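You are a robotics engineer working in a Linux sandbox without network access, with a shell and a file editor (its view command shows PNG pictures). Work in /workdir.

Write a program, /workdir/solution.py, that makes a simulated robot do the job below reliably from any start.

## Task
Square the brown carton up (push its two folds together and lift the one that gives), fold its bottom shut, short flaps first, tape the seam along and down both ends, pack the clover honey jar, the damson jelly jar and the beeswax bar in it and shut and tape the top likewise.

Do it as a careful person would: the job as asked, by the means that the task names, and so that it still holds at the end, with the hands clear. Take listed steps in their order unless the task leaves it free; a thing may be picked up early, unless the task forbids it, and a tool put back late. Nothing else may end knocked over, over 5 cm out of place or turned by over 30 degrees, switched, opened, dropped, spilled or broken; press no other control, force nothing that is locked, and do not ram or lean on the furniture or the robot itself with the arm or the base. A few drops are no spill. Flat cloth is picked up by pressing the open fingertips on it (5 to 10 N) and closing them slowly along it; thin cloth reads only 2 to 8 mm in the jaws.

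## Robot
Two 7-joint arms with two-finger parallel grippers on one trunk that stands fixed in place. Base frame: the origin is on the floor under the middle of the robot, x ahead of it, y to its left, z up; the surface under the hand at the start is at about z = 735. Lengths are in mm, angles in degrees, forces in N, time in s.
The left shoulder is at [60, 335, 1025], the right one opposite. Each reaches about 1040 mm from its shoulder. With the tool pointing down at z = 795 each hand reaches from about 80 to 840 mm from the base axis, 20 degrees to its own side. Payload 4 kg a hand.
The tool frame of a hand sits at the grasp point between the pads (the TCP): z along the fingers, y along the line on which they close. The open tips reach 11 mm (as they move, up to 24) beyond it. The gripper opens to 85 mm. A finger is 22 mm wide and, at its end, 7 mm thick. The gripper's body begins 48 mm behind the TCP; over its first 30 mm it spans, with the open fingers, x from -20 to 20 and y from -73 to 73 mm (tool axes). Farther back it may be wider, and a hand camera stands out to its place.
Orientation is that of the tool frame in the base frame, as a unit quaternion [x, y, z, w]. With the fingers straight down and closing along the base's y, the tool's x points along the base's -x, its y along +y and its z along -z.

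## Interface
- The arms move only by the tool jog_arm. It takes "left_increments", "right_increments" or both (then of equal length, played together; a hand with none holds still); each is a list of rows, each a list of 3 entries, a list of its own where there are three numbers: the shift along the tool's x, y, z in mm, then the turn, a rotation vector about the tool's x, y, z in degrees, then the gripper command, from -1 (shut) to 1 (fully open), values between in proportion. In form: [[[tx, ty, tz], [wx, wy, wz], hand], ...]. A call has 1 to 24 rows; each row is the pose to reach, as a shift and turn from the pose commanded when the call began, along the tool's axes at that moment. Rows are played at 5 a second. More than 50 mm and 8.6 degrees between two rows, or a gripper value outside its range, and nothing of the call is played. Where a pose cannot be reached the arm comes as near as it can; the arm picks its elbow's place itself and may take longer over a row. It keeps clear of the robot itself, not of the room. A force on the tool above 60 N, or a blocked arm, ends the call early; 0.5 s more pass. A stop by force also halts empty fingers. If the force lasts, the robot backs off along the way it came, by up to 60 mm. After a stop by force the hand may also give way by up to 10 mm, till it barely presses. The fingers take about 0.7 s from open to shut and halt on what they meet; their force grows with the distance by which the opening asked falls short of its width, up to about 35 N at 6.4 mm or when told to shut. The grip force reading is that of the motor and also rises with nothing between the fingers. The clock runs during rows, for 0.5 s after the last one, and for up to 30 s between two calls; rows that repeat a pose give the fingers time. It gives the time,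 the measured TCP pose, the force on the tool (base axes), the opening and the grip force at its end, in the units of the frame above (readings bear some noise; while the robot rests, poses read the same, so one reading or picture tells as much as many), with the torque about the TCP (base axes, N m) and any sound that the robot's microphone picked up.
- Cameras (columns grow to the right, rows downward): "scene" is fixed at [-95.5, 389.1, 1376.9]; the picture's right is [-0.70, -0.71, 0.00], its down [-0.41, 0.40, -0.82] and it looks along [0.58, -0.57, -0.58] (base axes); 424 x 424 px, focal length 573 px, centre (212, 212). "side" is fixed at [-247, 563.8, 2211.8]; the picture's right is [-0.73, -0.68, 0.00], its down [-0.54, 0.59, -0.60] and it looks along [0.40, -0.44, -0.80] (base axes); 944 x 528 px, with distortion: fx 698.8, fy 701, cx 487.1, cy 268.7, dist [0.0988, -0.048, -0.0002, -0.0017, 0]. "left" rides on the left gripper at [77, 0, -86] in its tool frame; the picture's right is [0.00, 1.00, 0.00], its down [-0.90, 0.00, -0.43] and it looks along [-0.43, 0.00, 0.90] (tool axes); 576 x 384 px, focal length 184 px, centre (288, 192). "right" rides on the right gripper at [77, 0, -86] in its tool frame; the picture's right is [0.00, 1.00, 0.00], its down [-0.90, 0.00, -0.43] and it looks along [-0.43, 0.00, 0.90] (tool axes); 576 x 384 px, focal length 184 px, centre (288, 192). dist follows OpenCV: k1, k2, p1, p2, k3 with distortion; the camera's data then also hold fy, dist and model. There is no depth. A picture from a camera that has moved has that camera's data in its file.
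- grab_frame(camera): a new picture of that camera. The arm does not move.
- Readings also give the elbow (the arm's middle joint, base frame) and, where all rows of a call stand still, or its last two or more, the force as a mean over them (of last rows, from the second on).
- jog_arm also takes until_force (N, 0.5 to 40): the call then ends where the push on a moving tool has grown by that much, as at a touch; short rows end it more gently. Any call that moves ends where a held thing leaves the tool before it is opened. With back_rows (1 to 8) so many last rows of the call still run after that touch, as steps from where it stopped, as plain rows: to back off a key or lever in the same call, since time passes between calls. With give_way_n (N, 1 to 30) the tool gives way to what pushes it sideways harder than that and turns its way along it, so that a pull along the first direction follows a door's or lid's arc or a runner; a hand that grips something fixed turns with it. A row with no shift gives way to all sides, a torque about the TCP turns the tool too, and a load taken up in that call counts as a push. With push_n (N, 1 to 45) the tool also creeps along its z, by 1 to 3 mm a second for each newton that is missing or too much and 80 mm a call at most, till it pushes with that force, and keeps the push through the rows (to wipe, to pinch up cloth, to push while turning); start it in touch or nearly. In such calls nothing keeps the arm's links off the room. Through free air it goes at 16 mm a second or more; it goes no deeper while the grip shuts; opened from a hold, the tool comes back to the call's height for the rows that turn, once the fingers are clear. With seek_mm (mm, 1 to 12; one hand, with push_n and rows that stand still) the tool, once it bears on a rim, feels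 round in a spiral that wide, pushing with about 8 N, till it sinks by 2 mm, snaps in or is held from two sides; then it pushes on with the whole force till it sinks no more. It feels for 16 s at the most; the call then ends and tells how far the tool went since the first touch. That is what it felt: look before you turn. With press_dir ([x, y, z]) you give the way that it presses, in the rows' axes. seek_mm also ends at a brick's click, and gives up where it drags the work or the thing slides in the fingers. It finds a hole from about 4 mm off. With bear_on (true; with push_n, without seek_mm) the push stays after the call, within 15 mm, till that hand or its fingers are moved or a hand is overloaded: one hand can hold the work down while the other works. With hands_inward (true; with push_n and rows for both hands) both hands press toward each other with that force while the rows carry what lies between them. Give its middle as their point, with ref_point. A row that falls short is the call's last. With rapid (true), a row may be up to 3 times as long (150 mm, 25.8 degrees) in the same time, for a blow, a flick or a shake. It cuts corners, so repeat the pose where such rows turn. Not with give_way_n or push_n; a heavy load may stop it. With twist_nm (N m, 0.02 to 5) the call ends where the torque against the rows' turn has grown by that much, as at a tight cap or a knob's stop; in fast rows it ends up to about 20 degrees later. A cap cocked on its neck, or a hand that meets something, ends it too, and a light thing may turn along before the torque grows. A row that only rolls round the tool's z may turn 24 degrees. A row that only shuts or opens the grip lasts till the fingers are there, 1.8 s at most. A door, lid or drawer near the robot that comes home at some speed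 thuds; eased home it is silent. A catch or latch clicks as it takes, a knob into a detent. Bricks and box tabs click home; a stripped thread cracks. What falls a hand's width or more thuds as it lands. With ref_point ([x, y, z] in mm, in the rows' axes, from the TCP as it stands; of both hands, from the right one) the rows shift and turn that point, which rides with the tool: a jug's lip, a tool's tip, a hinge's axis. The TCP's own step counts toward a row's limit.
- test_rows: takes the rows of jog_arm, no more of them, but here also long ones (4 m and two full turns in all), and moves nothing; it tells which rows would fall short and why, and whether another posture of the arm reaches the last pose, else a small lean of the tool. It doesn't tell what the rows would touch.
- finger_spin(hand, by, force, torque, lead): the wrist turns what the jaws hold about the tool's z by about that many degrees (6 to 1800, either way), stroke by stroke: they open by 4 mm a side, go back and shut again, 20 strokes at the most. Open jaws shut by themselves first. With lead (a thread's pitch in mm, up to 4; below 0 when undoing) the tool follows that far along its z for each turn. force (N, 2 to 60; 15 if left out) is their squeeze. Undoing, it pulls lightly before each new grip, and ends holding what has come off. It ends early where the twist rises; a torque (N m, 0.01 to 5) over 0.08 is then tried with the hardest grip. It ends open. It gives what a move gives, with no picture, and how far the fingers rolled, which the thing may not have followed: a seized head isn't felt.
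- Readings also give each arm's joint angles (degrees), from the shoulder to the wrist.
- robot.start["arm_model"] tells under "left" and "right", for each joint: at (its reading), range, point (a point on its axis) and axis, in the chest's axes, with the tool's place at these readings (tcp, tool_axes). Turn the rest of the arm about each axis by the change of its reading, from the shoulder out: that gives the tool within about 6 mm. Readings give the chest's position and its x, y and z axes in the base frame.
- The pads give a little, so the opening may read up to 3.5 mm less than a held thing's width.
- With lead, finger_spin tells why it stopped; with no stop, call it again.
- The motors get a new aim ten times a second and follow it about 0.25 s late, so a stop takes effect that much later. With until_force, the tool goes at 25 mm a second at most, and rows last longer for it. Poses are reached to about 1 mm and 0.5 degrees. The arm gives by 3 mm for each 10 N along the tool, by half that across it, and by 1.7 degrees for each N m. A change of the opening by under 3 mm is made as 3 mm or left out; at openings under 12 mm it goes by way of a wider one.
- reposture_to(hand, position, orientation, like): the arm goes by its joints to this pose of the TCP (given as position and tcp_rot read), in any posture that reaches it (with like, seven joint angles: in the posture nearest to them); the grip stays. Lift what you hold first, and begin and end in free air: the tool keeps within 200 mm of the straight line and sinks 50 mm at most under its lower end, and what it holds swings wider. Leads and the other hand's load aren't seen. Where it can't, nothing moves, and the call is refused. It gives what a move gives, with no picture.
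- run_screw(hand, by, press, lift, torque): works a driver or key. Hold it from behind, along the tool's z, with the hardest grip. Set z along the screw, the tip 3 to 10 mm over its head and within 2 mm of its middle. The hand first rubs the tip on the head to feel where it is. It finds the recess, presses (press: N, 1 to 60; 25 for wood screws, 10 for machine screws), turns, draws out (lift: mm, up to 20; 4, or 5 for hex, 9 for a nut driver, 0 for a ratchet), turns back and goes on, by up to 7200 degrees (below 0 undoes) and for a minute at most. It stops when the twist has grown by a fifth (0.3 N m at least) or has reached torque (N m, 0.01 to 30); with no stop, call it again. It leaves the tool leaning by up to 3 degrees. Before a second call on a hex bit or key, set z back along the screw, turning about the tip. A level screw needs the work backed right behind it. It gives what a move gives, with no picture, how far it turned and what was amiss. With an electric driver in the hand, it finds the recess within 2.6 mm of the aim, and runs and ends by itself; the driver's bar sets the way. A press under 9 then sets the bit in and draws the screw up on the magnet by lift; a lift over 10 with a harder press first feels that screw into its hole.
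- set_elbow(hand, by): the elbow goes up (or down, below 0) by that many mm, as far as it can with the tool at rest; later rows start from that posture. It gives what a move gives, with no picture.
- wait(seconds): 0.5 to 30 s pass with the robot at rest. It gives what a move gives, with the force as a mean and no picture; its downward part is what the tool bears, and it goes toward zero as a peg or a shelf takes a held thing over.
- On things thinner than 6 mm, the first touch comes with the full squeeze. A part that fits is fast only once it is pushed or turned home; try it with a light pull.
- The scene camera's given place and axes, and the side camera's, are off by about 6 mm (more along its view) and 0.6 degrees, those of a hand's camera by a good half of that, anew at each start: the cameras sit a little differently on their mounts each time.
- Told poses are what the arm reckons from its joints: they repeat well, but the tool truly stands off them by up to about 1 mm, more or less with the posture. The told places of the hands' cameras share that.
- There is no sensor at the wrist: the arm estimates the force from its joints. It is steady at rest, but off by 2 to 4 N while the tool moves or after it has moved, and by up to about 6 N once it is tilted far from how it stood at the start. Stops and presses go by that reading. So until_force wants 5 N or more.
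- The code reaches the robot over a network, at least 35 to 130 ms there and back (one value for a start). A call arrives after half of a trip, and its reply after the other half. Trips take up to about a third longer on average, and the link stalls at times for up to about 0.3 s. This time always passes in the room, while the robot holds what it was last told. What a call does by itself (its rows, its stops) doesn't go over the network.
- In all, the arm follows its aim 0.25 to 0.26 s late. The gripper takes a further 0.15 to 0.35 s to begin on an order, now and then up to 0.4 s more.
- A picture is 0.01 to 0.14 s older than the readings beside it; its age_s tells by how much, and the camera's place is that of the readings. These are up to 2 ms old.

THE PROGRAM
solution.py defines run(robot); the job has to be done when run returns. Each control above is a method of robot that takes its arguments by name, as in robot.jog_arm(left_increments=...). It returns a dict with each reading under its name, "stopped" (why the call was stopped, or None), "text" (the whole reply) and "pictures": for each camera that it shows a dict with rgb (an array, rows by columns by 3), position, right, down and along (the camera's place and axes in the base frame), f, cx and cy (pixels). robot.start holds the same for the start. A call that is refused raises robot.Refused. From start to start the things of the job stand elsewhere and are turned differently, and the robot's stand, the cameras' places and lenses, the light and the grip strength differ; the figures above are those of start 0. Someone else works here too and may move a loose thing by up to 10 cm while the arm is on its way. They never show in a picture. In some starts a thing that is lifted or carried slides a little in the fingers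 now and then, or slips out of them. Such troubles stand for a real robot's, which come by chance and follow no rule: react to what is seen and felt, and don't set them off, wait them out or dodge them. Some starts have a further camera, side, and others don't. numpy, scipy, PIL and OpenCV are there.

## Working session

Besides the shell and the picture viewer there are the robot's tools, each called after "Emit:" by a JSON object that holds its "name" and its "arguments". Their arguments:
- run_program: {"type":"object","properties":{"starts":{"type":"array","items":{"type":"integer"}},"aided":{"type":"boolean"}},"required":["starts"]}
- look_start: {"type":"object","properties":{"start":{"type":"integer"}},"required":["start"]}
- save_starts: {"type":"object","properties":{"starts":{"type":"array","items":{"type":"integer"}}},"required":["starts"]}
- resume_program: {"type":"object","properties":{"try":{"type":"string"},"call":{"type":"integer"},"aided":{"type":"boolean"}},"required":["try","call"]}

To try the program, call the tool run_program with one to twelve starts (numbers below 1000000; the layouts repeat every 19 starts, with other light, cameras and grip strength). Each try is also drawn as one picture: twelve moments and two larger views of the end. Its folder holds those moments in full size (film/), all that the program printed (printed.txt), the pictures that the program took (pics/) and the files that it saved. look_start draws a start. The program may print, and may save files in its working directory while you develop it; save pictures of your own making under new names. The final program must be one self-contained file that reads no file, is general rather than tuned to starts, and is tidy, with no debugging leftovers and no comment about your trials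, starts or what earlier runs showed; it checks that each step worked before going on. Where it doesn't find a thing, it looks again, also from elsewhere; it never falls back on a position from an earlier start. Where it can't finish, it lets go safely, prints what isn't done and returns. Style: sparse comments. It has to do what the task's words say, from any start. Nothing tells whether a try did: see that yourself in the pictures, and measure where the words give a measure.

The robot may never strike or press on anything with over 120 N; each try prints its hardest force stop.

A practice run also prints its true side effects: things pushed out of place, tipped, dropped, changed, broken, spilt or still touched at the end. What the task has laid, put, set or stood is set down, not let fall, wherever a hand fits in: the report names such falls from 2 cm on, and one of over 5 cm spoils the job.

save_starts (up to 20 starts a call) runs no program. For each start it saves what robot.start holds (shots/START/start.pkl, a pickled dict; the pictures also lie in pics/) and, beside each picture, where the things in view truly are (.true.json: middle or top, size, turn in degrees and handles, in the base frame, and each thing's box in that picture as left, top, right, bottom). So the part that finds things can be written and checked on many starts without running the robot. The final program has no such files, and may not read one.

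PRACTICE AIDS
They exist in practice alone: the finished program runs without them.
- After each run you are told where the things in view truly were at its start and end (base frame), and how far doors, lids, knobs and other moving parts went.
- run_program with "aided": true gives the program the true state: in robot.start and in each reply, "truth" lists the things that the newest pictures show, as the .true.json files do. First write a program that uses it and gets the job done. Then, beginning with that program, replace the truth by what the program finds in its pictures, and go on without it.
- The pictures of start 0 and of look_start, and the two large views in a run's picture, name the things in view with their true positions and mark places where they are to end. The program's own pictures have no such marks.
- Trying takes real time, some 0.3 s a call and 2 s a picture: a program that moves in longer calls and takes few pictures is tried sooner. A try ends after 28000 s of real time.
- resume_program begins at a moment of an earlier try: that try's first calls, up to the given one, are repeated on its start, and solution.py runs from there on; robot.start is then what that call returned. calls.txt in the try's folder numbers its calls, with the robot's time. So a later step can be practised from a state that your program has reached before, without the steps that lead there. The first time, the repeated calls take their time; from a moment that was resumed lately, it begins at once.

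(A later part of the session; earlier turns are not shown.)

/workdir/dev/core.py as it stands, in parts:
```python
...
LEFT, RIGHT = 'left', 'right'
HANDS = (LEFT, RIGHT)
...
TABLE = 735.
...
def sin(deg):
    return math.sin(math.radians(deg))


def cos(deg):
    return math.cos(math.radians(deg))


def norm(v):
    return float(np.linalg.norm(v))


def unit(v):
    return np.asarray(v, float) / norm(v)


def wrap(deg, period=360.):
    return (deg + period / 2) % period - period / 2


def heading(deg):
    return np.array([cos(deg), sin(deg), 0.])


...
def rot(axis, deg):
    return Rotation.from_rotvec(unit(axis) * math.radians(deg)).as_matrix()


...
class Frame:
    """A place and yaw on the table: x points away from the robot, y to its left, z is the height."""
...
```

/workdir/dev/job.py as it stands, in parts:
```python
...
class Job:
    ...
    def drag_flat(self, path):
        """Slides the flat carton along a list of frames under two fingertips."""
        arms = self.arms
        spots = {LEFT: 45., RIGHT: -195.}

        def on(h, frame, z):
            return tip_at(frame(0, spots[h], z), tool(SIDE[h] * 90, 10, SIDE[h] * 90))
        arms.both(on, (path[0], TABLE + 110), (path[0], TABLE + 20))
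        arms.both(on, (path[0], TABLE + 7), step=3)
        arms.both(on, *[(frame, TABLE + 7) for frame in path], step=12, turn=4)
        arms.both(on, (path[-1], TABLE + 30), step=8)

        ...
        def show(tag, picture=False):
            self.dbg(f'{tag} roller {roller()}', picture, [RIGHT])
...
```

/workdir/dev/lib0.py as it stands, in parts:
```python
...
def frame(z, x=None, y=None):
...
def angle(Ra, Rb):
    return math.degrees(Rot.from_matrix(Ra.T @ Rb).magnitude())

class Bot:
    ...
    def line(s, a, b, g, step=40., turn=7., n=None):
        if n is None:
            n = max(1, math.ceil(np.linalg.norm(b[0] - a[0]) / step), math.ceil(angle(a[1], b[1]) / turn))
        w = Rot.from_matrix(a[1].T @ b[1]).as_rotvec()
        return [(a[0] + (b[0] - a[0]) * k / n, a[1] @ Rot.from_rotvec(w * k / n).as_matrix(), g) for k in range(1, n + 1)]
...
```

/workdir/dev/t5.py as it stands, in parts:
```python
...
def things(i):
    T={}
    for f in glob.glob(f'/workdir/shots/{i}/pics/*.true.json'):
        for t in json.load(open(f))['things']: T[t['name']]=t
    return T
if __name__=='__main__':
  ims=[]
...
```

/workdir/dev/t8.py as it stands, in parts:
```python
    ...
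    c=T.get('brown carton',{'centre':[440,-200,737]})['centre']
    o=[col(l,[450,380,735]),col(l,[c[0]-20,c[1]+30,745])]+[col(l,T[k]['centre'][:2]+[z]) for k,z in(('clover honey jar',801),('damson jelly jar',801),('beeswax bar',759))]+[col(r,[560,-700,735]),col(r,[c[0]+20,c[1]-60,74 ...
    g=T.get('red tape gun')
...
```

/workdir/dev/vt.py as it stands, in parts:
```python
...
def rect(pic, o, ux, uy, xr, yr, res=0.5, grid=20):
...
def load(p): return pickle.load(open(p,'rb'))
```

View /workdir/v/a.png

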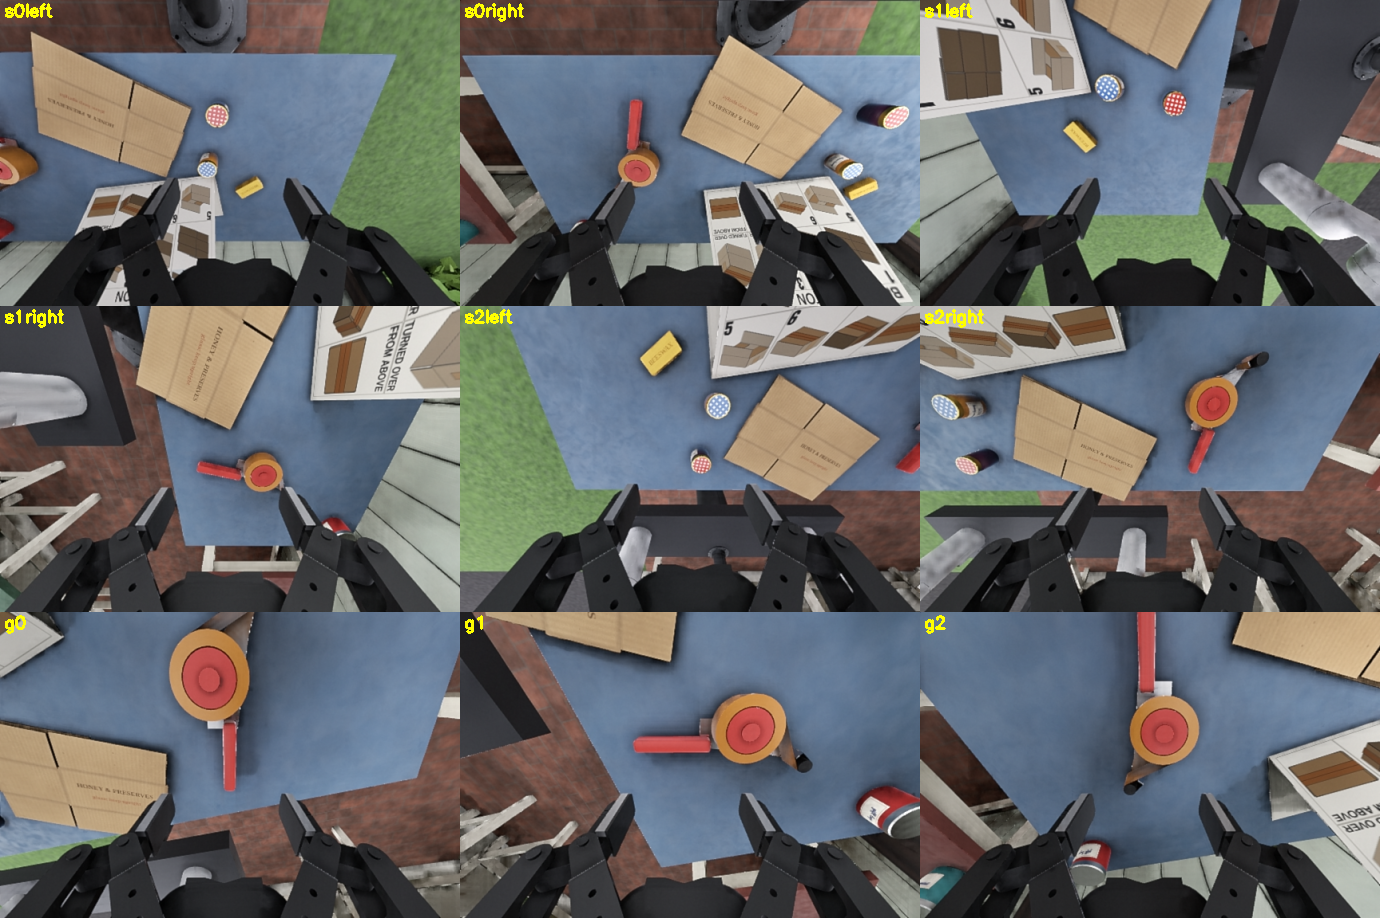

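```bash
cd /workdir/dev; cat > t11.py <<'E'
from vt import *
ims=[]
for f,z in (('g1',788),('g1',777),('g0',777),('g2',777)):
    S=load(f'/workdir/runs/046_start13/{f}.pkl'); p=S['pic']
    g={t['name']:t for t in S['truth']}['red tape gun']; a=np.radians(g['yaw']); 
    ux=np.array([np.cos(a),np.sin(a),0]); uy=np.array([-np.sin(a),np.cos(a),0])
    d=p['position']-np.array([*g['centre'][:2],735]); print(d@ux,d@uy,d[2])
    ims.append(rect(p,[*g['centre'][:2],z],ux,uy,(-180,180),(-80,80),res=.5))
cv2.imwrite('/workdir/v/a.png',np.vstack([np.hstack(ims[:2]),np.hstack(ims[2:])]))
E
python3 t11.py
```

```text
-60.7903346333254 59.45969403863694 285.79999999999995
-60.7903346333254 59.45969403863694 285.79999999999995
17.185125010870767 -16.84284650410211 286.79999999999995
-17.085550842865 -17.4517607248058 286.6
```

View /workdir/v/a.png

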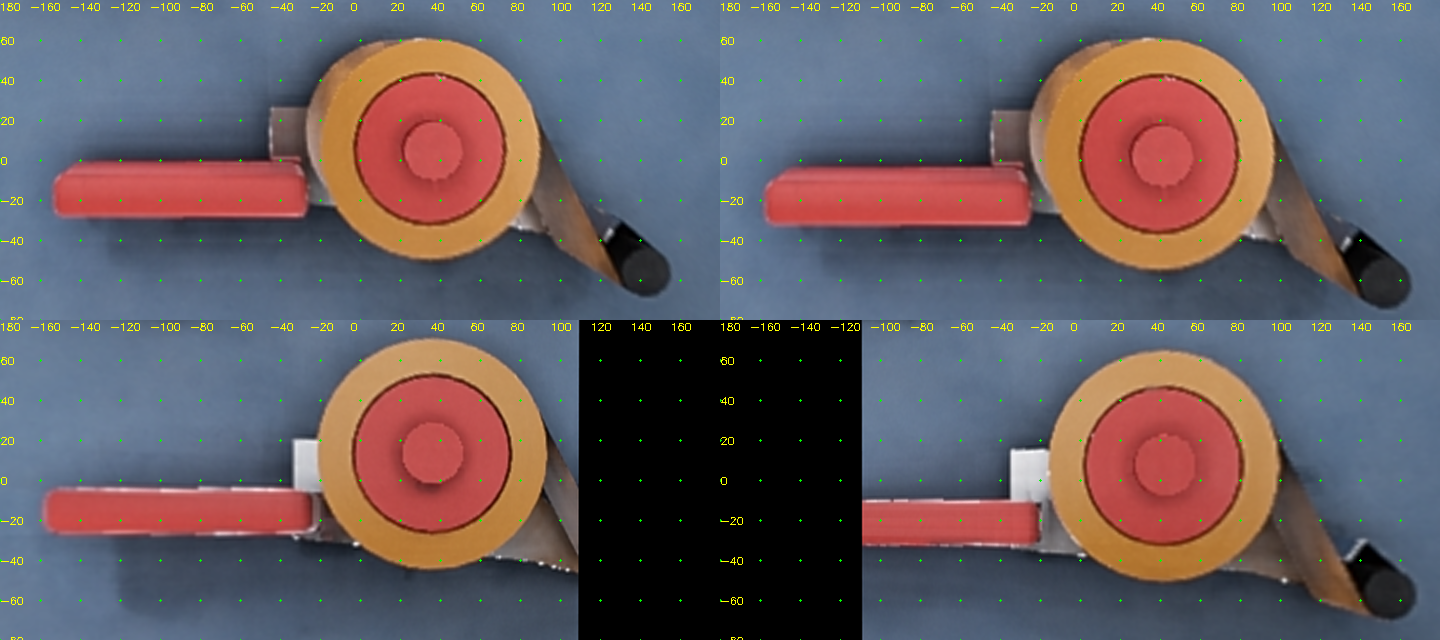

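```bash
cd /workdir/dev; cat > t11.py <<'E'
from vt import *
import glob
from t5 import things
S=load(f'/workdir/runs/046_start13/s2left.pkl'); p=S['pic']
g=things(13)['brown carton']; a=np.radians(g['yaw']+90); 
ux=np.array([np.cos(a),np.sin(a),0]); uy=np.array([-np.sin(a),np.cos(a),0])
A=rect(p,[*g['centre'][:2],743],ux,uy,(-160,160),(-290,140),res=.6)
ims=[cv2.imread(f) for f in glob.glob('/workdir/runs/046_*/s[012]*.png')+glob.glob('/workdir/runs/046_*/g*.png')]
M=np.percentile(np.array(ims).max(3),85,axis=0).astype(np.uint8)
M=cv2.cvtColor(M,cv2.COLOR_GRAY2BGR)
P=np.array([(0,384),(60,290),(150,250),(198,216),(232,216),(226,262),(212,300),(236,318),(288,318)]); P=np.vstack([P,(P*[-1,1]+[575,0])[::-1]])
cv2.polylines(M,[P.astype(np.int32)],True,(0,255,0))
L=[]
for s in (13,15,2,6,17):
    p=load(f'/workdir/runs/046_start{s}/s1left.pkl')['pic']; T=things(s)
    L.append(np.vstack([rect(p,[*T[k]['centre'][:2],801],X,Y,(-42,42),(-42,42),res=.505,grid=0) for k in ('clover honey jar','damson jelly jar')]))
L=np.hstack(L)
R=np.vstack([np.pad(M,((0,0),(0,L.shape[1]-576),(0,0))),L])
h=max(len(A),len(R))
cv2.imwrite('/workdir/v/a.png',np.hstack([np.pad(x,((0,h-len(x)),(0,0),(0,0))) for x in (A,R)]))
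E
python3 t11.py
```

```text
(no output)
```

View /workdir/v/a.png

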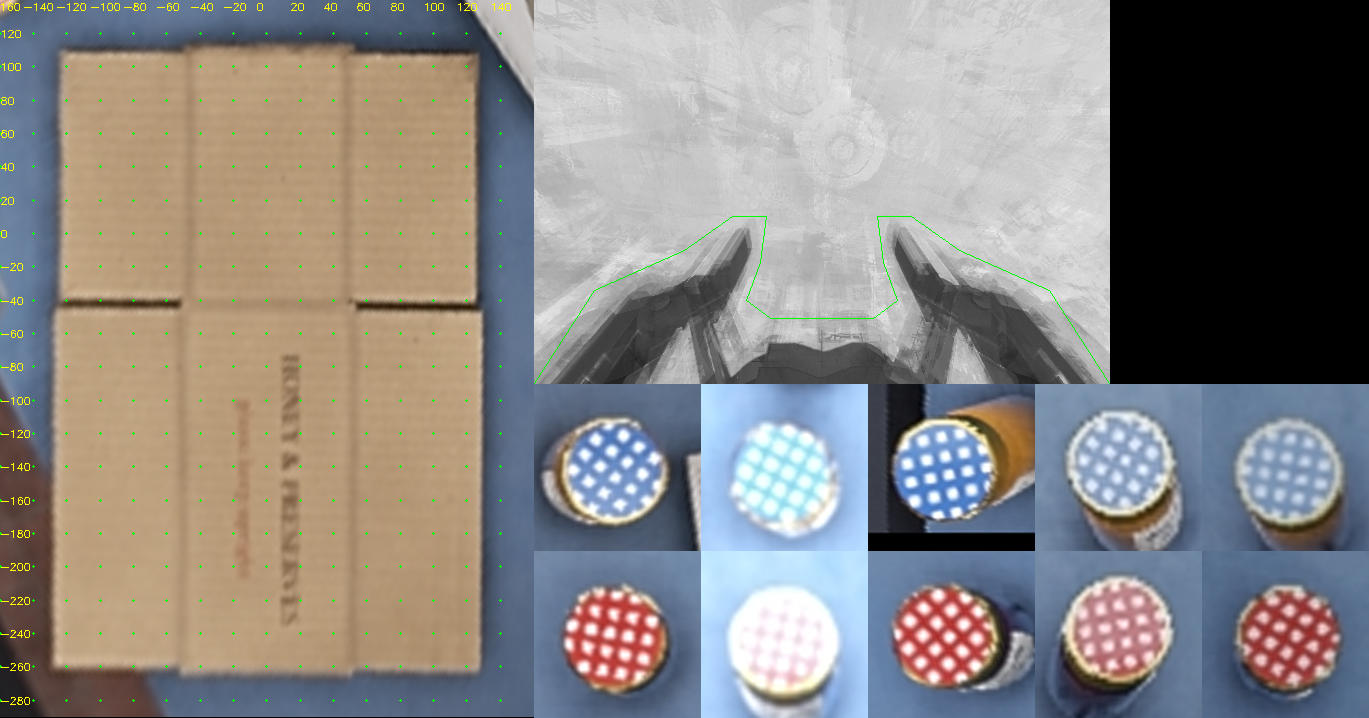

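```bash
cd /workdir/dev
cat > see.py <<'E'


# The carton, measured from the middle of its walls.
HALF_LENGTH, HALF_WIDTH, CARD = 110., 75., 3.5
SHORT_HINGE, LONG_HINGE, SHORT_FLAP, LONG_FLAP = 47., 50.5, 76., 77.
END, FLANK, RIM = HALF_LENGTH + CARD, HALF_WIDTH + CARD, LONG_HINGE + LONG_FLAP
LID = LONG_HINGE + CARD / 2
ON_FLAPS, ON_SIDE, UPRIGHT = TABLE + 126.5, TABLE + FLANK, TABLE + 52.5
FLAT_END = HALF_LENGTH + HALF_WIDTH

# The tape gun: x from handle to roller, y toward the roll.
ROLL, ROLL_RADIUS = (38., 11.), 54.
ROLLER, ROLLER_RADIUS = np.array([141., -50., 0.]), 13.

CLOVER, DAMSON, BAR = 'clover honey jar', 'damson jelly jar', 'beeswax bar'
FLAT, GUN = 'flat carton', 'tape gun'
GOODS = (CLOVER, DAMSON, BAR)
WARMTH, REDNESS, YELLOWNESS = np.array([(1, 0, -1), (1, 0, 0), (.5, .5, -1)], np.float32)


def rectangle(x0, x1, y0, y1):
    return np.array([(x0, y0), (x1, y0), (x1, y1), (x0, y1)], float)


def circle(x, y, radius):
    return np.array([(x + radius * cos(a), y + radius * sin(a)) for a in range(0, 360, 15)])


def prism(polygon, *heights):
    return np.vstack([np.column_stack([polygon, np.full(len(polygon), z)]) for z in heights])


class Shape:
    """Convex parts, each an outline with a top and perhaps a foot, and the colour in which their edges show."""

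    def __init__(self, colour, period, *parts):
        self.colour, self.period = colour, period
        self.outlines = [part[0] for part in parts]
        self.top = parts[0][1]
        self.parts = [prism(*part) for part in parts]
        self.radius = max(np.linalg.norm(outline, axis=1).max() for outline in self.outlines)

    def at(self, frame):
        return [frame.origin + part @ frame.R.T for part in self.parts]


JAR = Shape(REDNESS, 1, (circle(0, 0, 26.8), TABLE + 65))
SHAPES = {
    FLAT: Shape(WARMTH, 180, (rectangle(-126, 126, -FLAT_END, FLAT_END), TABLE + 8, TABLE + 2),
                (rectangle(-50, 50, -FLAT_END - CARD, FLAT_END + CARD), TABLE + 8, TABLE + 2)),
    GUN: Shape(WARMTH, 360, (circle(*ROLL, ROLL_RADIUS), TABLE + 53, TABLE + 5),
               (rectangle(-152, -21, -27, -5), TABLE + 47, TABLE + 11)),
    BAR: Shape(YELLOWNESS, 180, (rectangle(-42.5, 42.5, -21, 21), TABLE + 24, TABLE + 1)),
    CLOVER: JAR, DAMSON: JAR}


def tube(corner=90., top=ON_FLAPS + RIM):
    """The standing carton, its walls meeting at the given angle."""
    across = (HALF_WIDTH + CARD / 2 / sin(corner)) * heading(corner - 90)[:2]
    along = np.array([0, HALF_LENGTH + CARD / 2 / sin(corner)])
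    return Shape(WARMTH, 180, (np.array([-across - along, across - along, across + along, along - across]), top, TABLE))


class View:
    """A hand camera's picture; mount is how far that camera sits off its told place (mm and degrees)."""
    FINGERS = np.array([(0, 384), (60, 290), (150, 250), (198, 216), (232, 216), (226, 262), (212, 300), (236, 318)])

    def __init__(self, picture, mount):
        self.rgb = np.asarray(picture['rgb'], np.float32)
        self.place = np.array(picture['position'], float)
        self.axes = np.array([picture[k] for k in ('right', 'down', 'along')], float)
        self.f, self.centre = picture['f'], np.array([picture['cx'], picture['cy']]) - .5
        self.mount = mount
        self.clear = np.zeros(self.rgb.shape[:2], np.float32)
        self.clear[3:-3, 3:-3] = 1
        hand = np.vstack([self.FINGERS, (self.FINGERS * (-1, 1) + (2 * self.centre[0], 0))[::-1]])
        cv2.fillPoly(self.clear, [hand.astype(np.int32)], 0)

    def project(self, points, mount=None):
        mount = self.mount if mount is None else mount
        p = ((points - self.place) @ self.axes.T - mount[:3]) @ Rotation.from_rotvec(np.radians(mount[3:])).as_matrix()
        return self.centre + self.f * p[..., :2] / np.maximum(p[..., 2:], 1.)

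    @staticmethod
    def sample(image, pixels):
        flat = pixels.astype(np.float32).reshape(len(pixels), -1, 2)
        return cv2.remap(image, flat, None, cv2.INTER_LINEAR).reshape(pixels.shape[:-1] + image.shape[2:])

    def colours(self, points):
        pixels = self.project(points)
        return self.sample(self.rgb, pixels)[self.sample(self.clear, pixels) > .99]

    def table(self):
        """Which pixels have the table's blue."""
        red, green, blue = cv2.split(cv2.GaussianBlur(self.rgb, (0, 0), .8))
        tint = (blue - red) / (blue + red + 20)
        usual = np.median(tint[(tint > .07) & (self.clear > 0)])
        return ((tint > .55 * usual) & (blue > green) & (green > red)).astype(np.float32) * self.clear

    def silhouette(self, parts):
        """Points on the outline of convex parts, as weights on their corners, with outward normals."""
        corners = self.project(np.vstack(parts)).astype(np.float32)
        first = np.cumsum([0] + [len(part) for part in parts])
        hulls = [a + cv2.convexHull(corners[a:b], returnPoints=False)[:, 0] for a, b in zip(first, first[1:])]
        weights, normals = [], []
        for hull in hulls:
            for i, j in zip(hull, np.roll(hull, -1)):
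                edge = corners[j] - corners[i]
                count = min(60, round(norm(edge) / 3))
                for k in (np.arange(count) + .5) / max(count, 1):
                    pixel = (corners[i] + k * edge).tolist()
                    if all(other is hull or cv2.pointPolygonTest(corners[other], pixel, True) < -1.5 for other in hulls):
                        weights.append(np.bincount([i, j], [1 - k, k], len(corners)))
                        normals.append(unit((edge[1], -edge[0])))
        return np.reshape(weights, (-1, len(corners))), np.reshape(normals, (-1, 2))

    def edges(self, parts, colour, reach):
        """Looks across the outline for the place where the colour ends."""
        weights, normals = self.silhouette(parts)
        pixels = self.project(weights @ np.vstack(parts))
        seen = self.sample(self.clear, pixels) > .99 if len(pixels) else np.zeros(0, bool)
        weights, normals, pixels = weights[seen], normals[seen], pixels[seen]
        if not seen.any():
            return weights, normals, pixels, 0, len(seen)
        steps = np.arange(-reach - 1, reach + 1.1, .25)
        image = cv2.GaussianBlur(self.rgb @ colour, (0, 0), .7)
        profile = self.sample(image, pixels[:, None] + steps[:, None] * normals[:, None])
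        fall, steps = profile[:, :-6] - profile[:, 6:], steps[3:-3]
        best = np.argmax(fall * np.exp(-(steps / (2 * reach)) ** 2), axis=1)
        strength = fall[np.arange(len(fall)), best]
        share = np.maximum(fall - .6 * strength[:, None], 0) * (abs(steps - steps[best][:, None]) < 1.6) + 1e-9
        found = (strength > 7) & (best > 0) & (best < len(steps) - 1)
        pixels = pixels + normals * (share @ steps / share.sum(axis=1))[:, None]
        return weights[found], normals[found], pixels[found], seen.sum(), len(seen)


def fit(views, model, start, colour, spread, reaches=(5, 3, 2), mount=None):
    """Fits the numbers of a model, a function that gives convex parts, to the edges in the views.

    Returns them, the share of the visible outline that fits, and the share that is visible.
    With a mount, the views' common mount is fitted as well and changed in place.
    """
    count, prior = len(start), np.array(start, float)
    if mount is not None:
        prior, spread = np.r_[prior, np.zeros(6)], np.r_[spread, 1, 1, 1, .1, .1, .1]
    numbers = prior.copy()

    def misses(numbers):
        corners = np.vstack(model(numbers[:count]))
        return np.concatenate([((view.project(weights @ corners, None if mount is None else numbers[count:]) - pixels)
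                                * normals).sum(axis=1) for view, (weights, normals, pixels, _, _) in zip(views, edges)])

    def errors(numbers):
        off = misses(numbers)
        return np.r_[np.sign(off) * np.sqrt(np.log1p((off / (.2 * reach)) ** 2)) * .2 * reach, (numbers - prior) / spread * .3]
    for reach in reaches:
        edges = [view.edges(model(numbers[:count]), colour, reach) for view in views]
        numbers = least_squares(errors, numbers, x_scale=spread, max_nfev=15).x
        if mount is not None:
            mount[:] = numbers[count:]
    seen, whole = (sum(edge[k] for edge in edges) for k in (3, 4))
    return numbers[:count], (abs(misses(numbers)) < 1).sum() / max(seen, 1), seen / max(whole, 1)


def search(views, shape, centre, reach, yaws=None, count=1, cell=3.):
    """The likeliest places of a shape within reach of a centre, by its top outline."""
    border = int(shape.radius / cell) + 2
    xs, ys = (c + cell * np.arange(-n, n + 1) for c, n in zip(centre, np.int32(np.divide(reach, cell)) + border))
    grid = np.stack(np.broadcast_arrays(xs[:, None], ys, shape.top), axis=-1)
    slope, votes = np.zeros((2, len(xs), len(ys)), np.float32), .3
    for view in views:
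        pixels = view.project(grid)
        clear = cv2.erode(view.sample(view.clear, pixels), np.ones((5, 5))) > .99
        steep = np.array(np.gradient(cv2.GaussianBlur(view.sample(view.rgb @ shape.colour, pixels), (0, 0), 1.2)))
        slope += steep / np.maximum(np.hypot(*steep), 6) * clear
        votes = votes + clear
    slope /= np.float32(votes)
    points, inward = [], []
    for outline in shape.outlines:
        for a, b in zip(outline, np.roll(outline, -1, axis=0)):
            for k in np.linspace(0, 1, 2 * math.ceil(norm(b - a) / 9) + 1)[1::2]:
                points.append(a + k * (b - a))
                inward.append(unit((a[1] - b[1], b[0] - a[0])))
    if yaws is None:
        yaws = np.arange(0, shape.period, 2 * cell / math.radians(shape.radius))
    rows, columns = len(xs) - 2 * border, len(ys) - 2 * border
    best, best_yaw = np.full((rows, columns), -1.), np.zeros((rows, columns))
    for yaw in yaws:
        R = rot(Z, yaw)[:2, :2]
        score = sum(np.tensordot(np.float32(normal), slope[:, i:i + rows, j:j + columns], 1) for (i, j), normal
                    in zip(np.int32(np.rint(points @ R.T / cell)) + border, inward @ R.T)) / len(points)
        best_yaw[score > best] = yaw
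        best = np.maximum(best, score)
    places = []
    for _ in range(count):
        i, j = np.unravel_index(best.argmax(), best.shape)
        places.append((Frame(xs[i + border], ys[j + border], best_yaw[i, j]), best[i, j]))
        cv2.circle(best, (int(j), int(i)), int(40 / cell), -1, -1)
    return places
E
cat > u0.py <<'E'
exec(open('core.py').read()+open('see.py').read())
import pickle,glob,time,json
np.set_printoptions(precision=1, suppress=True, linewidth=200)
def load(p): return pickle.load(open(p,'rb'))
def things(i):
    T={}
    for f in glob.glob(f'/workdir/shots/{i}/pics/*.true.json'):
        for t in json.load(open(f))['things']: T[t['name']]=t
    return T
def true_frame(T,name):
    t=T.get({FLAT:'brown carton',GUN:'red tape gun'}.get(name,name))
    if t is None: return None
    if name==FLAT:
        f=Frame(*t['centre'][:2],t['yaw']+90); return Frame(*f(0,-75)[:2],f.yaw)
    return Frame(*t['centre'][:2],t['yaw'])
def err(f,t,per=360):
    return 'n/a' if t is None else f'{f.x-t.x:.1f} {f.y-t.y:.1f} {wrap(f.yaw-t.yaw,per) if per>1 else 0:.1f}'
E
cat > u1.py <<'E'
exec(open('u0.py').read())
for s in (13,15,2,6,17):
    T=things(s); V={}
    for h in HANDS:
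        m=np.zeros(6); D=[load(f'/workdir/runs/046_start{s}/s{k}{h}.pkl') for k in range(3)]
        for d in D: T.update({t['name']:t for t in d['truth']})
        V[h]=[View(d['pic'],m) for d in D]
    t0=time.time()
    (flat,sc),(f2,sc2)=search(V[LEFT]+V[RIGHT],SHAPES[FLAT],(460,-130),(260,330),count=2)
    print(s,'flat',err(flat,true_frame(T,FLAT),180),f'{sc:.2f} {sc2:.2f} t={time.time()-t0:.1f}')
    for h in HANDS:
        n,q,v=fit(V[h],lambda n:SHAPES[FLAT].at(Frame(*n)),(flat.x,flat.y,flat.yaw),WARMTH,(20,20,5),mount=V[h][0].mount)
        print('   ',h,err(Frame(*n),true_frame(T,FLAT),180),f'q={q:.2f} v={v:.2f}',V[h][0].mount*[1,1,1,10,10,10],f't={time.time()-t0:.1f}')
    for name,views,c,r,cnt in ((GUN,V[RIGHT],(480,-500),(280,350),2),(BAR,V[LEFT],(480,150),(330,400),3),(CLOVER,V[LEFT],(480,150),(330,400),4)):
        out=[]
        for f,sc in search(views,SHAPES[name],c,r,count=cnt):
            n,q,v=fit(views,lambda n:SHAPES[name].at(Frame(*n)),(f.x,f.y,f.yaw),SHAPES[name].colour,(20,20,5))
            f=Frame(*n); t=true_frame(T,name)
            if name==CLOVER: t=min((t,true_frame(T,DAMSON)),key=lambda t:norm(t.origin-f.origin))
            out.append(f'[{err(f,t,SHAPES[name].period)} s={sc:.2f} q={q:.2f}]')
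        print('   ',name[:6],*out,f't={time.time()-t0:.1f}')
E
python3 u1.py
```

```text
13 flat -3.1 -2.6 -0.4 0.60 0.37 t=1.1
    left -2.8 -0.9 0.1 q=0.83 v=0.68 [-1.4  1.6  3.1 -0.6  0.4  1. ] t=1.2
    right -1.2 -0.3 -0.1 q=0.69 v=0.77 [-0.2 -3.1  0.4  0.8  1.8 -0. ] t=1.3
    tape g [-2.3 -2.2 0.2 s=0.85 q=0.68] [67.5 -26.0 137.6 s=0.60 q=0.59] t=1.9
    beeswa [-0.6 -0.5 -0.4 s=0.87 q=0.93] [24.2 -395.8 -7.3 s=0.47 q=0.23] [-259.1 -97.8 76.9 s=0.45 q=0.25] t=2.0
    clover [-0.4 0.7 0.0 s=0.90 q=0.92] [-1.2 1.2 0.0 s=0.83 q=0.93] [72.7 -83.1 0.0 s=0.44 q=0.30] [72.6 121.8 0.0 s=0.40 q=0.26] t=2.2
15 flat -4.1 5.0 -0.8 0.52 0.34 t=1.0
    left -2.7 1.0 -0.7 q=0.75 v=0.66 [ 0.4  3.3  4.   0.7 -1.2  0.1] t=1.1
    right -1.4 -0.1 0.1 q=0.72 v=0.77 [-1.4  0.2 12.5  0.   1.8  0.8] t=1.2
    tape g [-0.6 -3.5 -0.8 s=0.83 q=0.70] [70.2 21.8 147.6 s=0.64 q=0.52] t=1.8
    beeswa [-0.5 -0.1 -1.5 s=0.81 q=0.75] [210.5 -193.8 8.0 s=0.47 q=0.43] [61.8 -134.4 9.6 s=0.46 q=0.34] t=2.0
    clover [0.4 0.3 0.0 s=0.90 q=0.92] [-0.5 -1.1 0.0 s=0.87 q=0.69] [-168.9 -139.4 0.0 s=0.41 q=0.12] [-166.4 228.1 0.0 s=0.39 q=0.21] t=2.1
2 flat -4.1 1.9 -0.4 0.55 0.33 t=1.0
    left -1.1 -0.3 -0.3 q=0.76 v=0.66 [-2.4  1.8  3.4  1.3 -1.8  0.2] t=1.1
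    right -2.3 -0.9 0.1 q=0.68 v=0.76 [-4.2  2.5 11.  -0.9  7.2  1.2] t=1.2
    tape g [-2.5 -1.4 -0.2 s=0.84 q=0.66] [73.4 4.3 148.5 s=0.60 q=0.53] t=1.9
    beeswa [-1.0 1.3 0.3 s=0.88 q=0.95] [-293.1 -60.7 -36.8 s=0.55 q=0.21] [-385.7 -157.9 -51.3 s=0.47 q=0.16] t=2.0
    clover [0.8 1.0 0.0 s=0.90 q=0.85] [0.8 2.6 0.0 s=0.65 q=0.72] [279.3 63.8 0.0 s=0.48 q=0.17] [315.9 -140.6 0.0 s=0.48 q=0.32] t=2.2
6 flat 2.0 -7.0 -0.3 0.54 0.38 t=1.0
    left -0.5 -1.5 -0.4 q=0.67 v=0.78 [ 0.9 -0.4 -2.7  0.5 -0.5  0. ] t=1.1
    right -0.0 3.4 -0.3 q=0.66 v=0.60 [-0.2  0.7 -8.6 -0.2  0.3 -0.5] t=1.2
    tape g [-1.7 -2.5 -0.6 s=0.84 q=0.74] [71.1 8.0 136.9 s=0.61 q=0.59] t=1.9
    beeswa [-0.1 1.2 0.3 s=0.87 q=0.97] [-108.5 80.5 60.8 s=0.44 q=0.21] [-203.7 -1.7 31.5 s=0.44 q=0.31] t=2.0
    clover [-0.0 1.6 0.0 s=0.90 q=0.96] [-0.5 2.2 0.0 s=0.75 q=0.72] [95.0 -67.3 0.0 s=0.46 q=0.26] [137.6 -301.7 0.0 s=0.44 q=0.26] t=2.2
17 flat 1.5 0.7 0.1 0.61 0.40 t=1.1
    left 1.3 0.1 0.3 q=0.87 v=0.69 [ 0.2  1.7  0.8 -1.7  0.8 -0.2] t=1.2
    right 1.1 3.5 0.1 q=0.81 v=0.71 [ 8.6  1.6  5.4  2.1 -6.8 -4.3] t=1.2
    tape g [-1.4 0.4 -0.0 s=0.87 q=0.68] [71.5 10.6 138.0 s=0.65 q=0.55] t=1.9
    beeswa [0.8 3.2 -0.1 s=0.84 q=0.88] [-139.7 -133.0 73.9 s=0.43 q=0.21] [-128.3 -243.1 -1.8 s=0.43 q=0.38] t=2.0
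    clover [1.3 1.1 0.0 s=0.90 q=0.89] [1.1 1.6 0.0 s=0.76 q=0.79] [278.5 -108.8 0.0 s=0.50 q=0.23] [119.9 112.3 0.0 s=0.34 q=0.23] t=2.2
```

```bash
cd /workdir/dev; cat > u2.py <<'E'
exec(open('u0.py').read())
import sys
def draw(view,parts,colour,k=2,box=None):
    w,n,p,_,_=view.edges(parts,colour,3)
    im=cv2.resize(view.rgb[:,:,::-1].astype(np.uint8),None,fx=k,fy=k,interpolation=cv2.INTER_CUBIC)
    q=view.project(w@np.vstack(parts)); r=((p-q)*n).sum(1)
    for a,b,c in zip(q,n,r):
        cv2.line(im,tuple(np.int32((a+.5)*k)),tuple(np.int32((a+.5+b*c*5)*k)),(0,255,0) if c>0 else (0,0,255),1)
    return im
if __name__=='__main__':
  ims=[]
  for s,h in ((15,RIGHT),(2,RIGHT),(6,RIGHT)):
    T=things(s); m=np.zeros(6); V=[View(load(f'/workdir/runs/046_start{s}/s{k}{h}.pkl')['pic'],m) for k in range(3)]
    ims.append(np.hstack([draw(V[k],SHAPES[FLAT].at(true_frame(T,FLAT)),WARMTH,1.25)[:300] for k in (0,2)]))
  cv2.imwrite('/workdir/v/a.png',np.vstack(ims))
E
python3 u2.py
```

```text
(no output)
```

View /workdir/v/a.png

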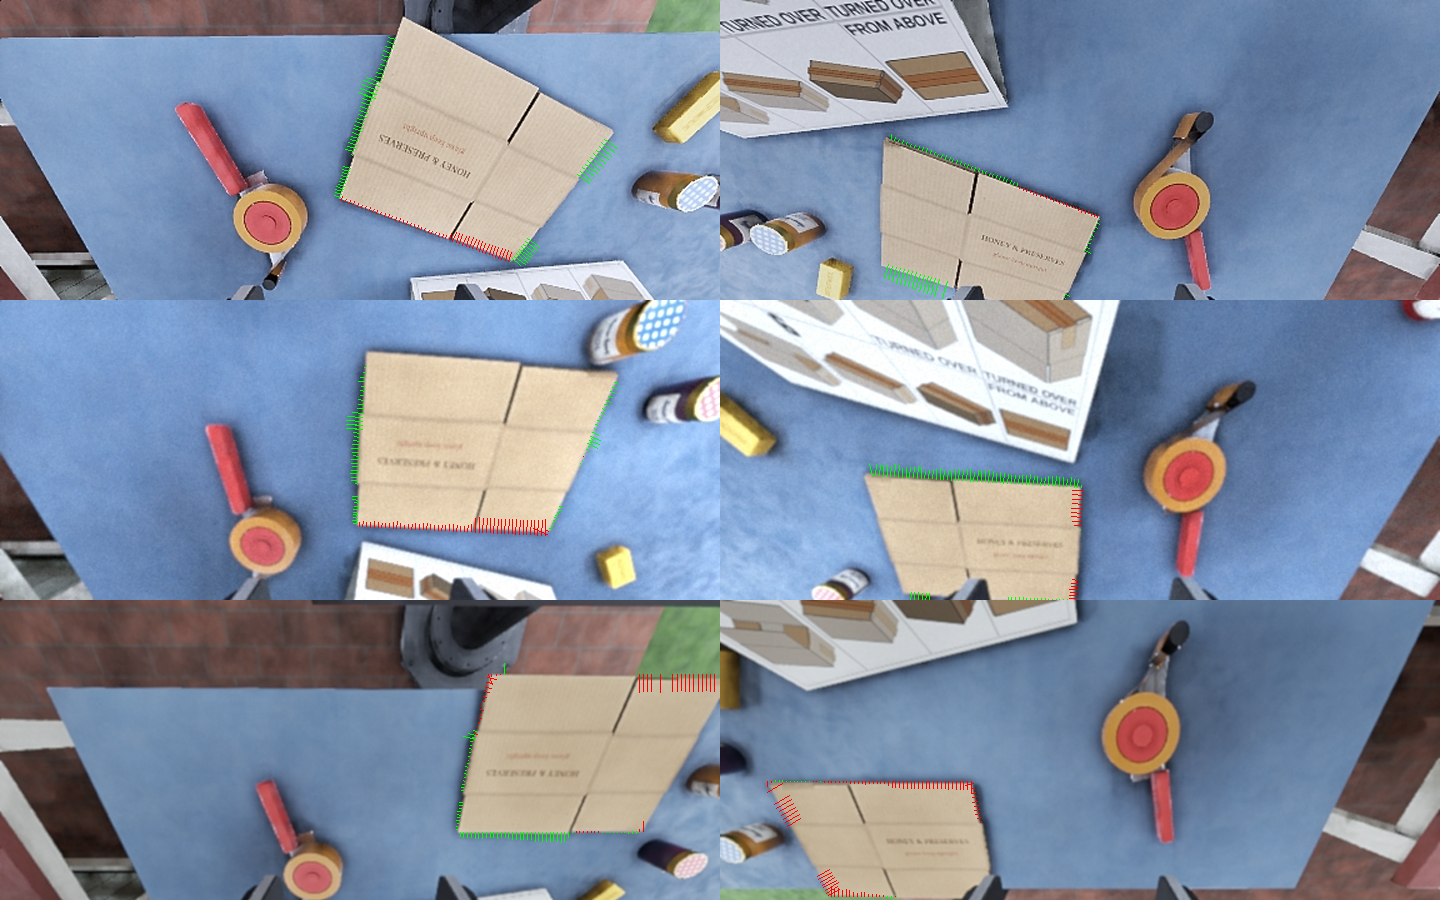

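```bash
cd /workdir/dev; cat > u3.py <<'E'
exec(open('u0.py').read())
from scipy.sparse import lil_matrix
names='a b c d e f zl zs rr rx ry rz h0 h1 h2 h3 hz hf jr jz bl bw bz'.split()
g0=np.array([127.5,185,123,185,188.5,188.5,12.5,10,54,38,11,53,-152,-21,-27,-5,47,11,26.8,65,42.5,21,24.])
def shapes(g):
    a,b,c,d,e,f,zl,zs,rr,rx,ry,rz,h0,h1,h2,h3,hz,hf,jr,jz,bl,bw,bz=g
    J=Shape(REDNESS,1,(circle(0,0,jr),TABLE+jz))
    return {FLAT:Shape(WARMTH,360,(rectangle(-a,a,-b,34),TABLE+zl,TABLE+zl-3),(rectangle(-c,c,34,d),TABLE+zs,TABLE+3),(rectangle(-50,50,-e,f),TABLE+9,TABLE+3)),
     GUN:Shape(WARMTH,360,(circle(rx,ry,rr),TABLE+rz,TABLE+5),(rectangle(h0,h1,h2,h3),TABLE+hz,TABLE+hf)),CLOVER:J,DAMSON:J,
     BAR:Shape(YELLOWNESS,180,(rectangle(-bl,bl,-bw,bw),TABLE+bz,TABLE+1))}
S=(13,15,2,6,17); data=[]
for s in S:
    T=things(s); V=[]
    for h in HANDS:
        m=np.zeros(6); D=[load(f) for f in glob.glob(f'/workdir/runs/046_start{s}/s?{h}.pkl')+(glob.glob(f'/workdir/runs/046_start{s}/g?.pkl') if h==RIGHT else [])]
        for d in D: T.update({t['name']:t for t in d['truth']})
        V.append([View(d['pic'],m) for d in D])
    data.append((V,{k:true_frame(T,k) for k in SHAPES}))
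K=list(SHAPES); per=12+15+2
x=np.r_[g0,np.zeros(per*len(S))]
sig=np.r_[np.full(len(g0),2.),np.tile(np.r_[np.tile([2,2,4,.25,.25,.25],2),np.tile([.4,.4,.3],5),.3,.3],len(S))]
def unpack(x,i):
    p=x[len(g0)+per*i:][:per]; F=data[i][1]
    return p[:12].reshape(2,6),{k:Frame(F[k].x+p[12+3*j],F[k].y+p[13+3*j],F[k].yaw+p[14+3*j]) for j,k in enumerate(K)},p[-2:]
for reach in (4,3,2,2):
    E=[]; sh=shapes(x[:len(g0)])
    for i,(V,_) in enumerate(data):
        m,F,_=unpack(x,i)
        for c in (0,1):
            for v in V[c]:
                v.mount[:]=m[c]
                for k in K:
                    if norm(v.place[:2]-F[k].origin[:2])>380: continue
                    w,n,p,_,_=v.edges(sh[k].at(F[k]),sh[k].colour,reach)
                    if len(w)>5: E.append((i,c,v,k,w,n,p))
    def res(x,raw=False):
        sh=shapes(x[:len(g0)]); U=[unpack(x,i) for i in range(len(S))]
        C=[{k:np.vstack(sh[k].at(U[i][1][k])) for k in K} for i in range(len(S))]
        r=[((v.project(w@C[i][k],U[i][0][c])-p)*n).sum(1)+U[i][2][c] for i,c,v,k,w,n,p in E]
        if raw: return r
        r=np.concatenate(r); s=.2*reach
        return np.r_[np.sign(r)*np.sqrt(np.log1p((r/s)**2))*s,(x-np.r_[g0,np.zeros(per*len(S))])/sig*1.]
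    x=least_squares(res,x,x_scale=sig,max_nfev=8).x
print({n:round(v,1) for n,v in zip(names,x)})
for i,s in enumerate(S):
    m,F,d=unpack(x,i); print(s,m[0]*[1,1,1,10,10,10],m[1]*[1,1,1,10,10,10],d*10,x[len(g0)+per*i+12:][:15])
r=res(x,True)
for k in K:
    a=np.concatenate([q for q,e in zip(r,E) if e[3]==k]); print(k,len(a),np.median(abs(a)),(abs(a)<1).mean())
pickle.dump({s:unpack(x,i)[0] for i,s in enumerate(S)},open('mounts.pkl','wb'))
E
time python3 u3.py
```

```text
{'a': np.float64(127.7), 'b': np.float64(183.0), 'c': np.float64(126.1), 'd': np.float64(183.4), 'e': np.float64(184.3), 'f': np.float64(187.1), 'zl': np.float64(14.0), 'zs': np.float64(9.1), 'rr': np.float64(54.4), 'rx': np.float64(36.1), 'ry': np.float64(9.6), 'rz': np.float64(56.1), 'h0': np.float64(-152.8), 'h1': np.float64(-23.6), 'h2': np.float64(-28.1), 'h3': np.float64(-6.5), 'hz': np.float64(43.5), 'hf': np.float64(15.4), 'jr': np.float64(26.9), 'jz': np.float64(67.5), 'bl': np.float64(42.5), 'bw': np.float64(21.2), 'bz': np.float64(25.3)}
13 [-2.1  0.7 -0.8 -2.9  2.  -1.5] [ 2.5 -1.6  0.7  1.7  1.1 -0.3] [-0.5 -0.9] [-1.1 -0.5 -0.  -0.1 -1.   0.1  0.2  0.2 -0.  -0.2  0.4  0.  -0.2  0.1 -0. ]
15 [-0.1  3.3 -0.8 -0.9 -0.5 -2.5] [ 0.8  0.5 15.5  0.2 -1.   4.3] [ 5.1 -2. ] [-0.5 -0.4 -0.5  0.  -0.8 -0.3 -0.1 -0.2 -0.  -0.2 -0.2 -0.  -0.   0.  -0. ]
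2 [-3.   1.9 -1.2  0.4 -1.5  1. ] [-1.1  2.1 10.4 -1.7  4.1  4.7] [-0.4  0.7] [-1.  -0.2 -0.4 -0.7 -0.1  0.1  0.1  0.4  0.  -0.1  0.3  0.  -0.2  0.3  0. ]
6 [ 1.2 -0.3 -3.6  0.3 -0.8 -0.1] [-0.8  1.5 -8.2  1.5  2.1  0.4] [-1.3  0.7] [-0.6 -0.1 -0.3 -0.4 -0.2 -0.5  0.   0.6 -0.  -0.   0.3 -0.  -0.2  0.3  0. ]
17 [ 0.1  2.9 -0.1 -1.2  0.1  1.9] [-0.1  2.4 -0.1  1.3  3.4 -0.9] [-3.  -3.1] [ 0.7  1.9  0.   0.6  2.   0.2  0.5  0.4 -0.   0.2  0.3 -0.   0.2  0.3  0. ]
flat carton 4525 0.18614125304588475 0.9465193370165745
tape gun 4035 0.1800692783136786 0.9640644361833953
beeswax bar 618 0.29657890252739916 0.9142394822006472
clover honey jar 364 0.4364221679829012 0.782967032967033
damson jelly jar 380 0.2917866410744518 0.8894736842105263
real	0m23.631s
user	0m29.932s
sys	0m0.537s
```

```bash
cd /workdir/dev; sed -e 's/per=12+15+2/per=12+15+4/' -e 's/,5),.3,.3\],len(S))/,5),.02,.02,.3,.3],len(S))/' -e 's/,p\[-2:\]/,p[-4:][::-1]/' -e 's/r=\[((v.project(w@C\[i\]\[k\],U\[i\]\[0\]\[c\])-p)\*n).sum(1)+U\[i\]\[2\]\[c\]/r=[(((v.project(w@C[i][k],U[i][0][c])-v.centre)*(1+U[i][2][2+c])+v.centre-p)*n).sum(1)+U[i][2][c]/' -e 's/v.mount\[:\]=m\[c\]/v.mount[:]=m[c]; v.f=184.5*(1+_[2+c])/' -e 's/^    def res(x,raw=False):/    for V,_ in data:\n        for v in V[0]+V[1]: v.f=184.5\n    def res(x,raw=False):/' -e 's/\[2,2,4,/[2,2,8,/' -e 's/d\*10,/d*[10,10,100,100],/' -e '/^pickle.dump/d' u3.py > u3b.py; python3 u3b.py | cut -c1-150 | tail -10
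```

```text
Traceback (most recent call last):
  File "/workdir/dev/u3b.py", line 31, in <module>
    v.mount[:]=m[c]; v.f=184.5*(1+_[2+c])
                                  ~^^^^^
TypeError: 'int' object is not subscriptable
```

```bash
cd /workdir/dev; sed -i -e 's/m,F,_=unpack(x,i)/m,F,dd=unpack(x,i)/' -e 's/(1+_\[2+c\])/(1+dd[2+c])/' u3b.py; python3 u3b.py | cut -c1-130 | tail -10
```

```text
13 [-2.1  0.9 -0.1 -2.7  2.  -1.5] [ 2.4 -1.6  1.7  1.6  1.  -0.1] [-0.4 -0.8 -0.2 -0.3] [-1.1 -0.5 -0.  -0.2 -1.1  0.1  0.2  0.2 
15 [-0.1  3.3 -2.2 -1.1 -0.5 -2.6] [ 0.8  0.4 16.1  0.1 -1.   4.4] [ 5.2 -1.8  0.4 -0.3] [-0.4 -0.4 -0.5 -0.  -0.9 -0.4 -0.1 -0.2 
2 [-2.9  1.9 -1.8  0.4 -1.5  0.8] [-1.   2.2  9.7 -1.6  4.   4.7] [-0.1  0.8  0.1  0.3] [-1.  -0.3 -0.4 -0.6 -0.1  0.1  0.1  0.4  
6 [ 1.2 -0.3 -3.7  0.2 -0.8 -0.1] [-0.5  1.3 -6.9  1.2  1.5  0.3] [-1.1  0.9  0.  -0.5] [-0.6  0.  -0.3 -0.5 -0.2 -0.5  0.   0.6 -
17 [ 0.1  3.  -0.2 -1.2  0.1  2.1] [-0.1  2.5 -1.   1.4  3.4 -0.9] [-2.6 -3.  -0.   0.3] [ 0.7  1.8  0.   0.7  2.1  0.2  0.6  0.3 
flat carton 4537 0.17907979851307448 0.9493057086180295
tape gun 4034 0.18094499481031354 0.9633118492811106
beeswax bar 613 0.31217631742921864 0.9168026101141925
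clover honey jar 362 0.4419464420838363 0.787292817679558
damson jelly jar 378 0.29517511016527165 0.8862433862433863
```

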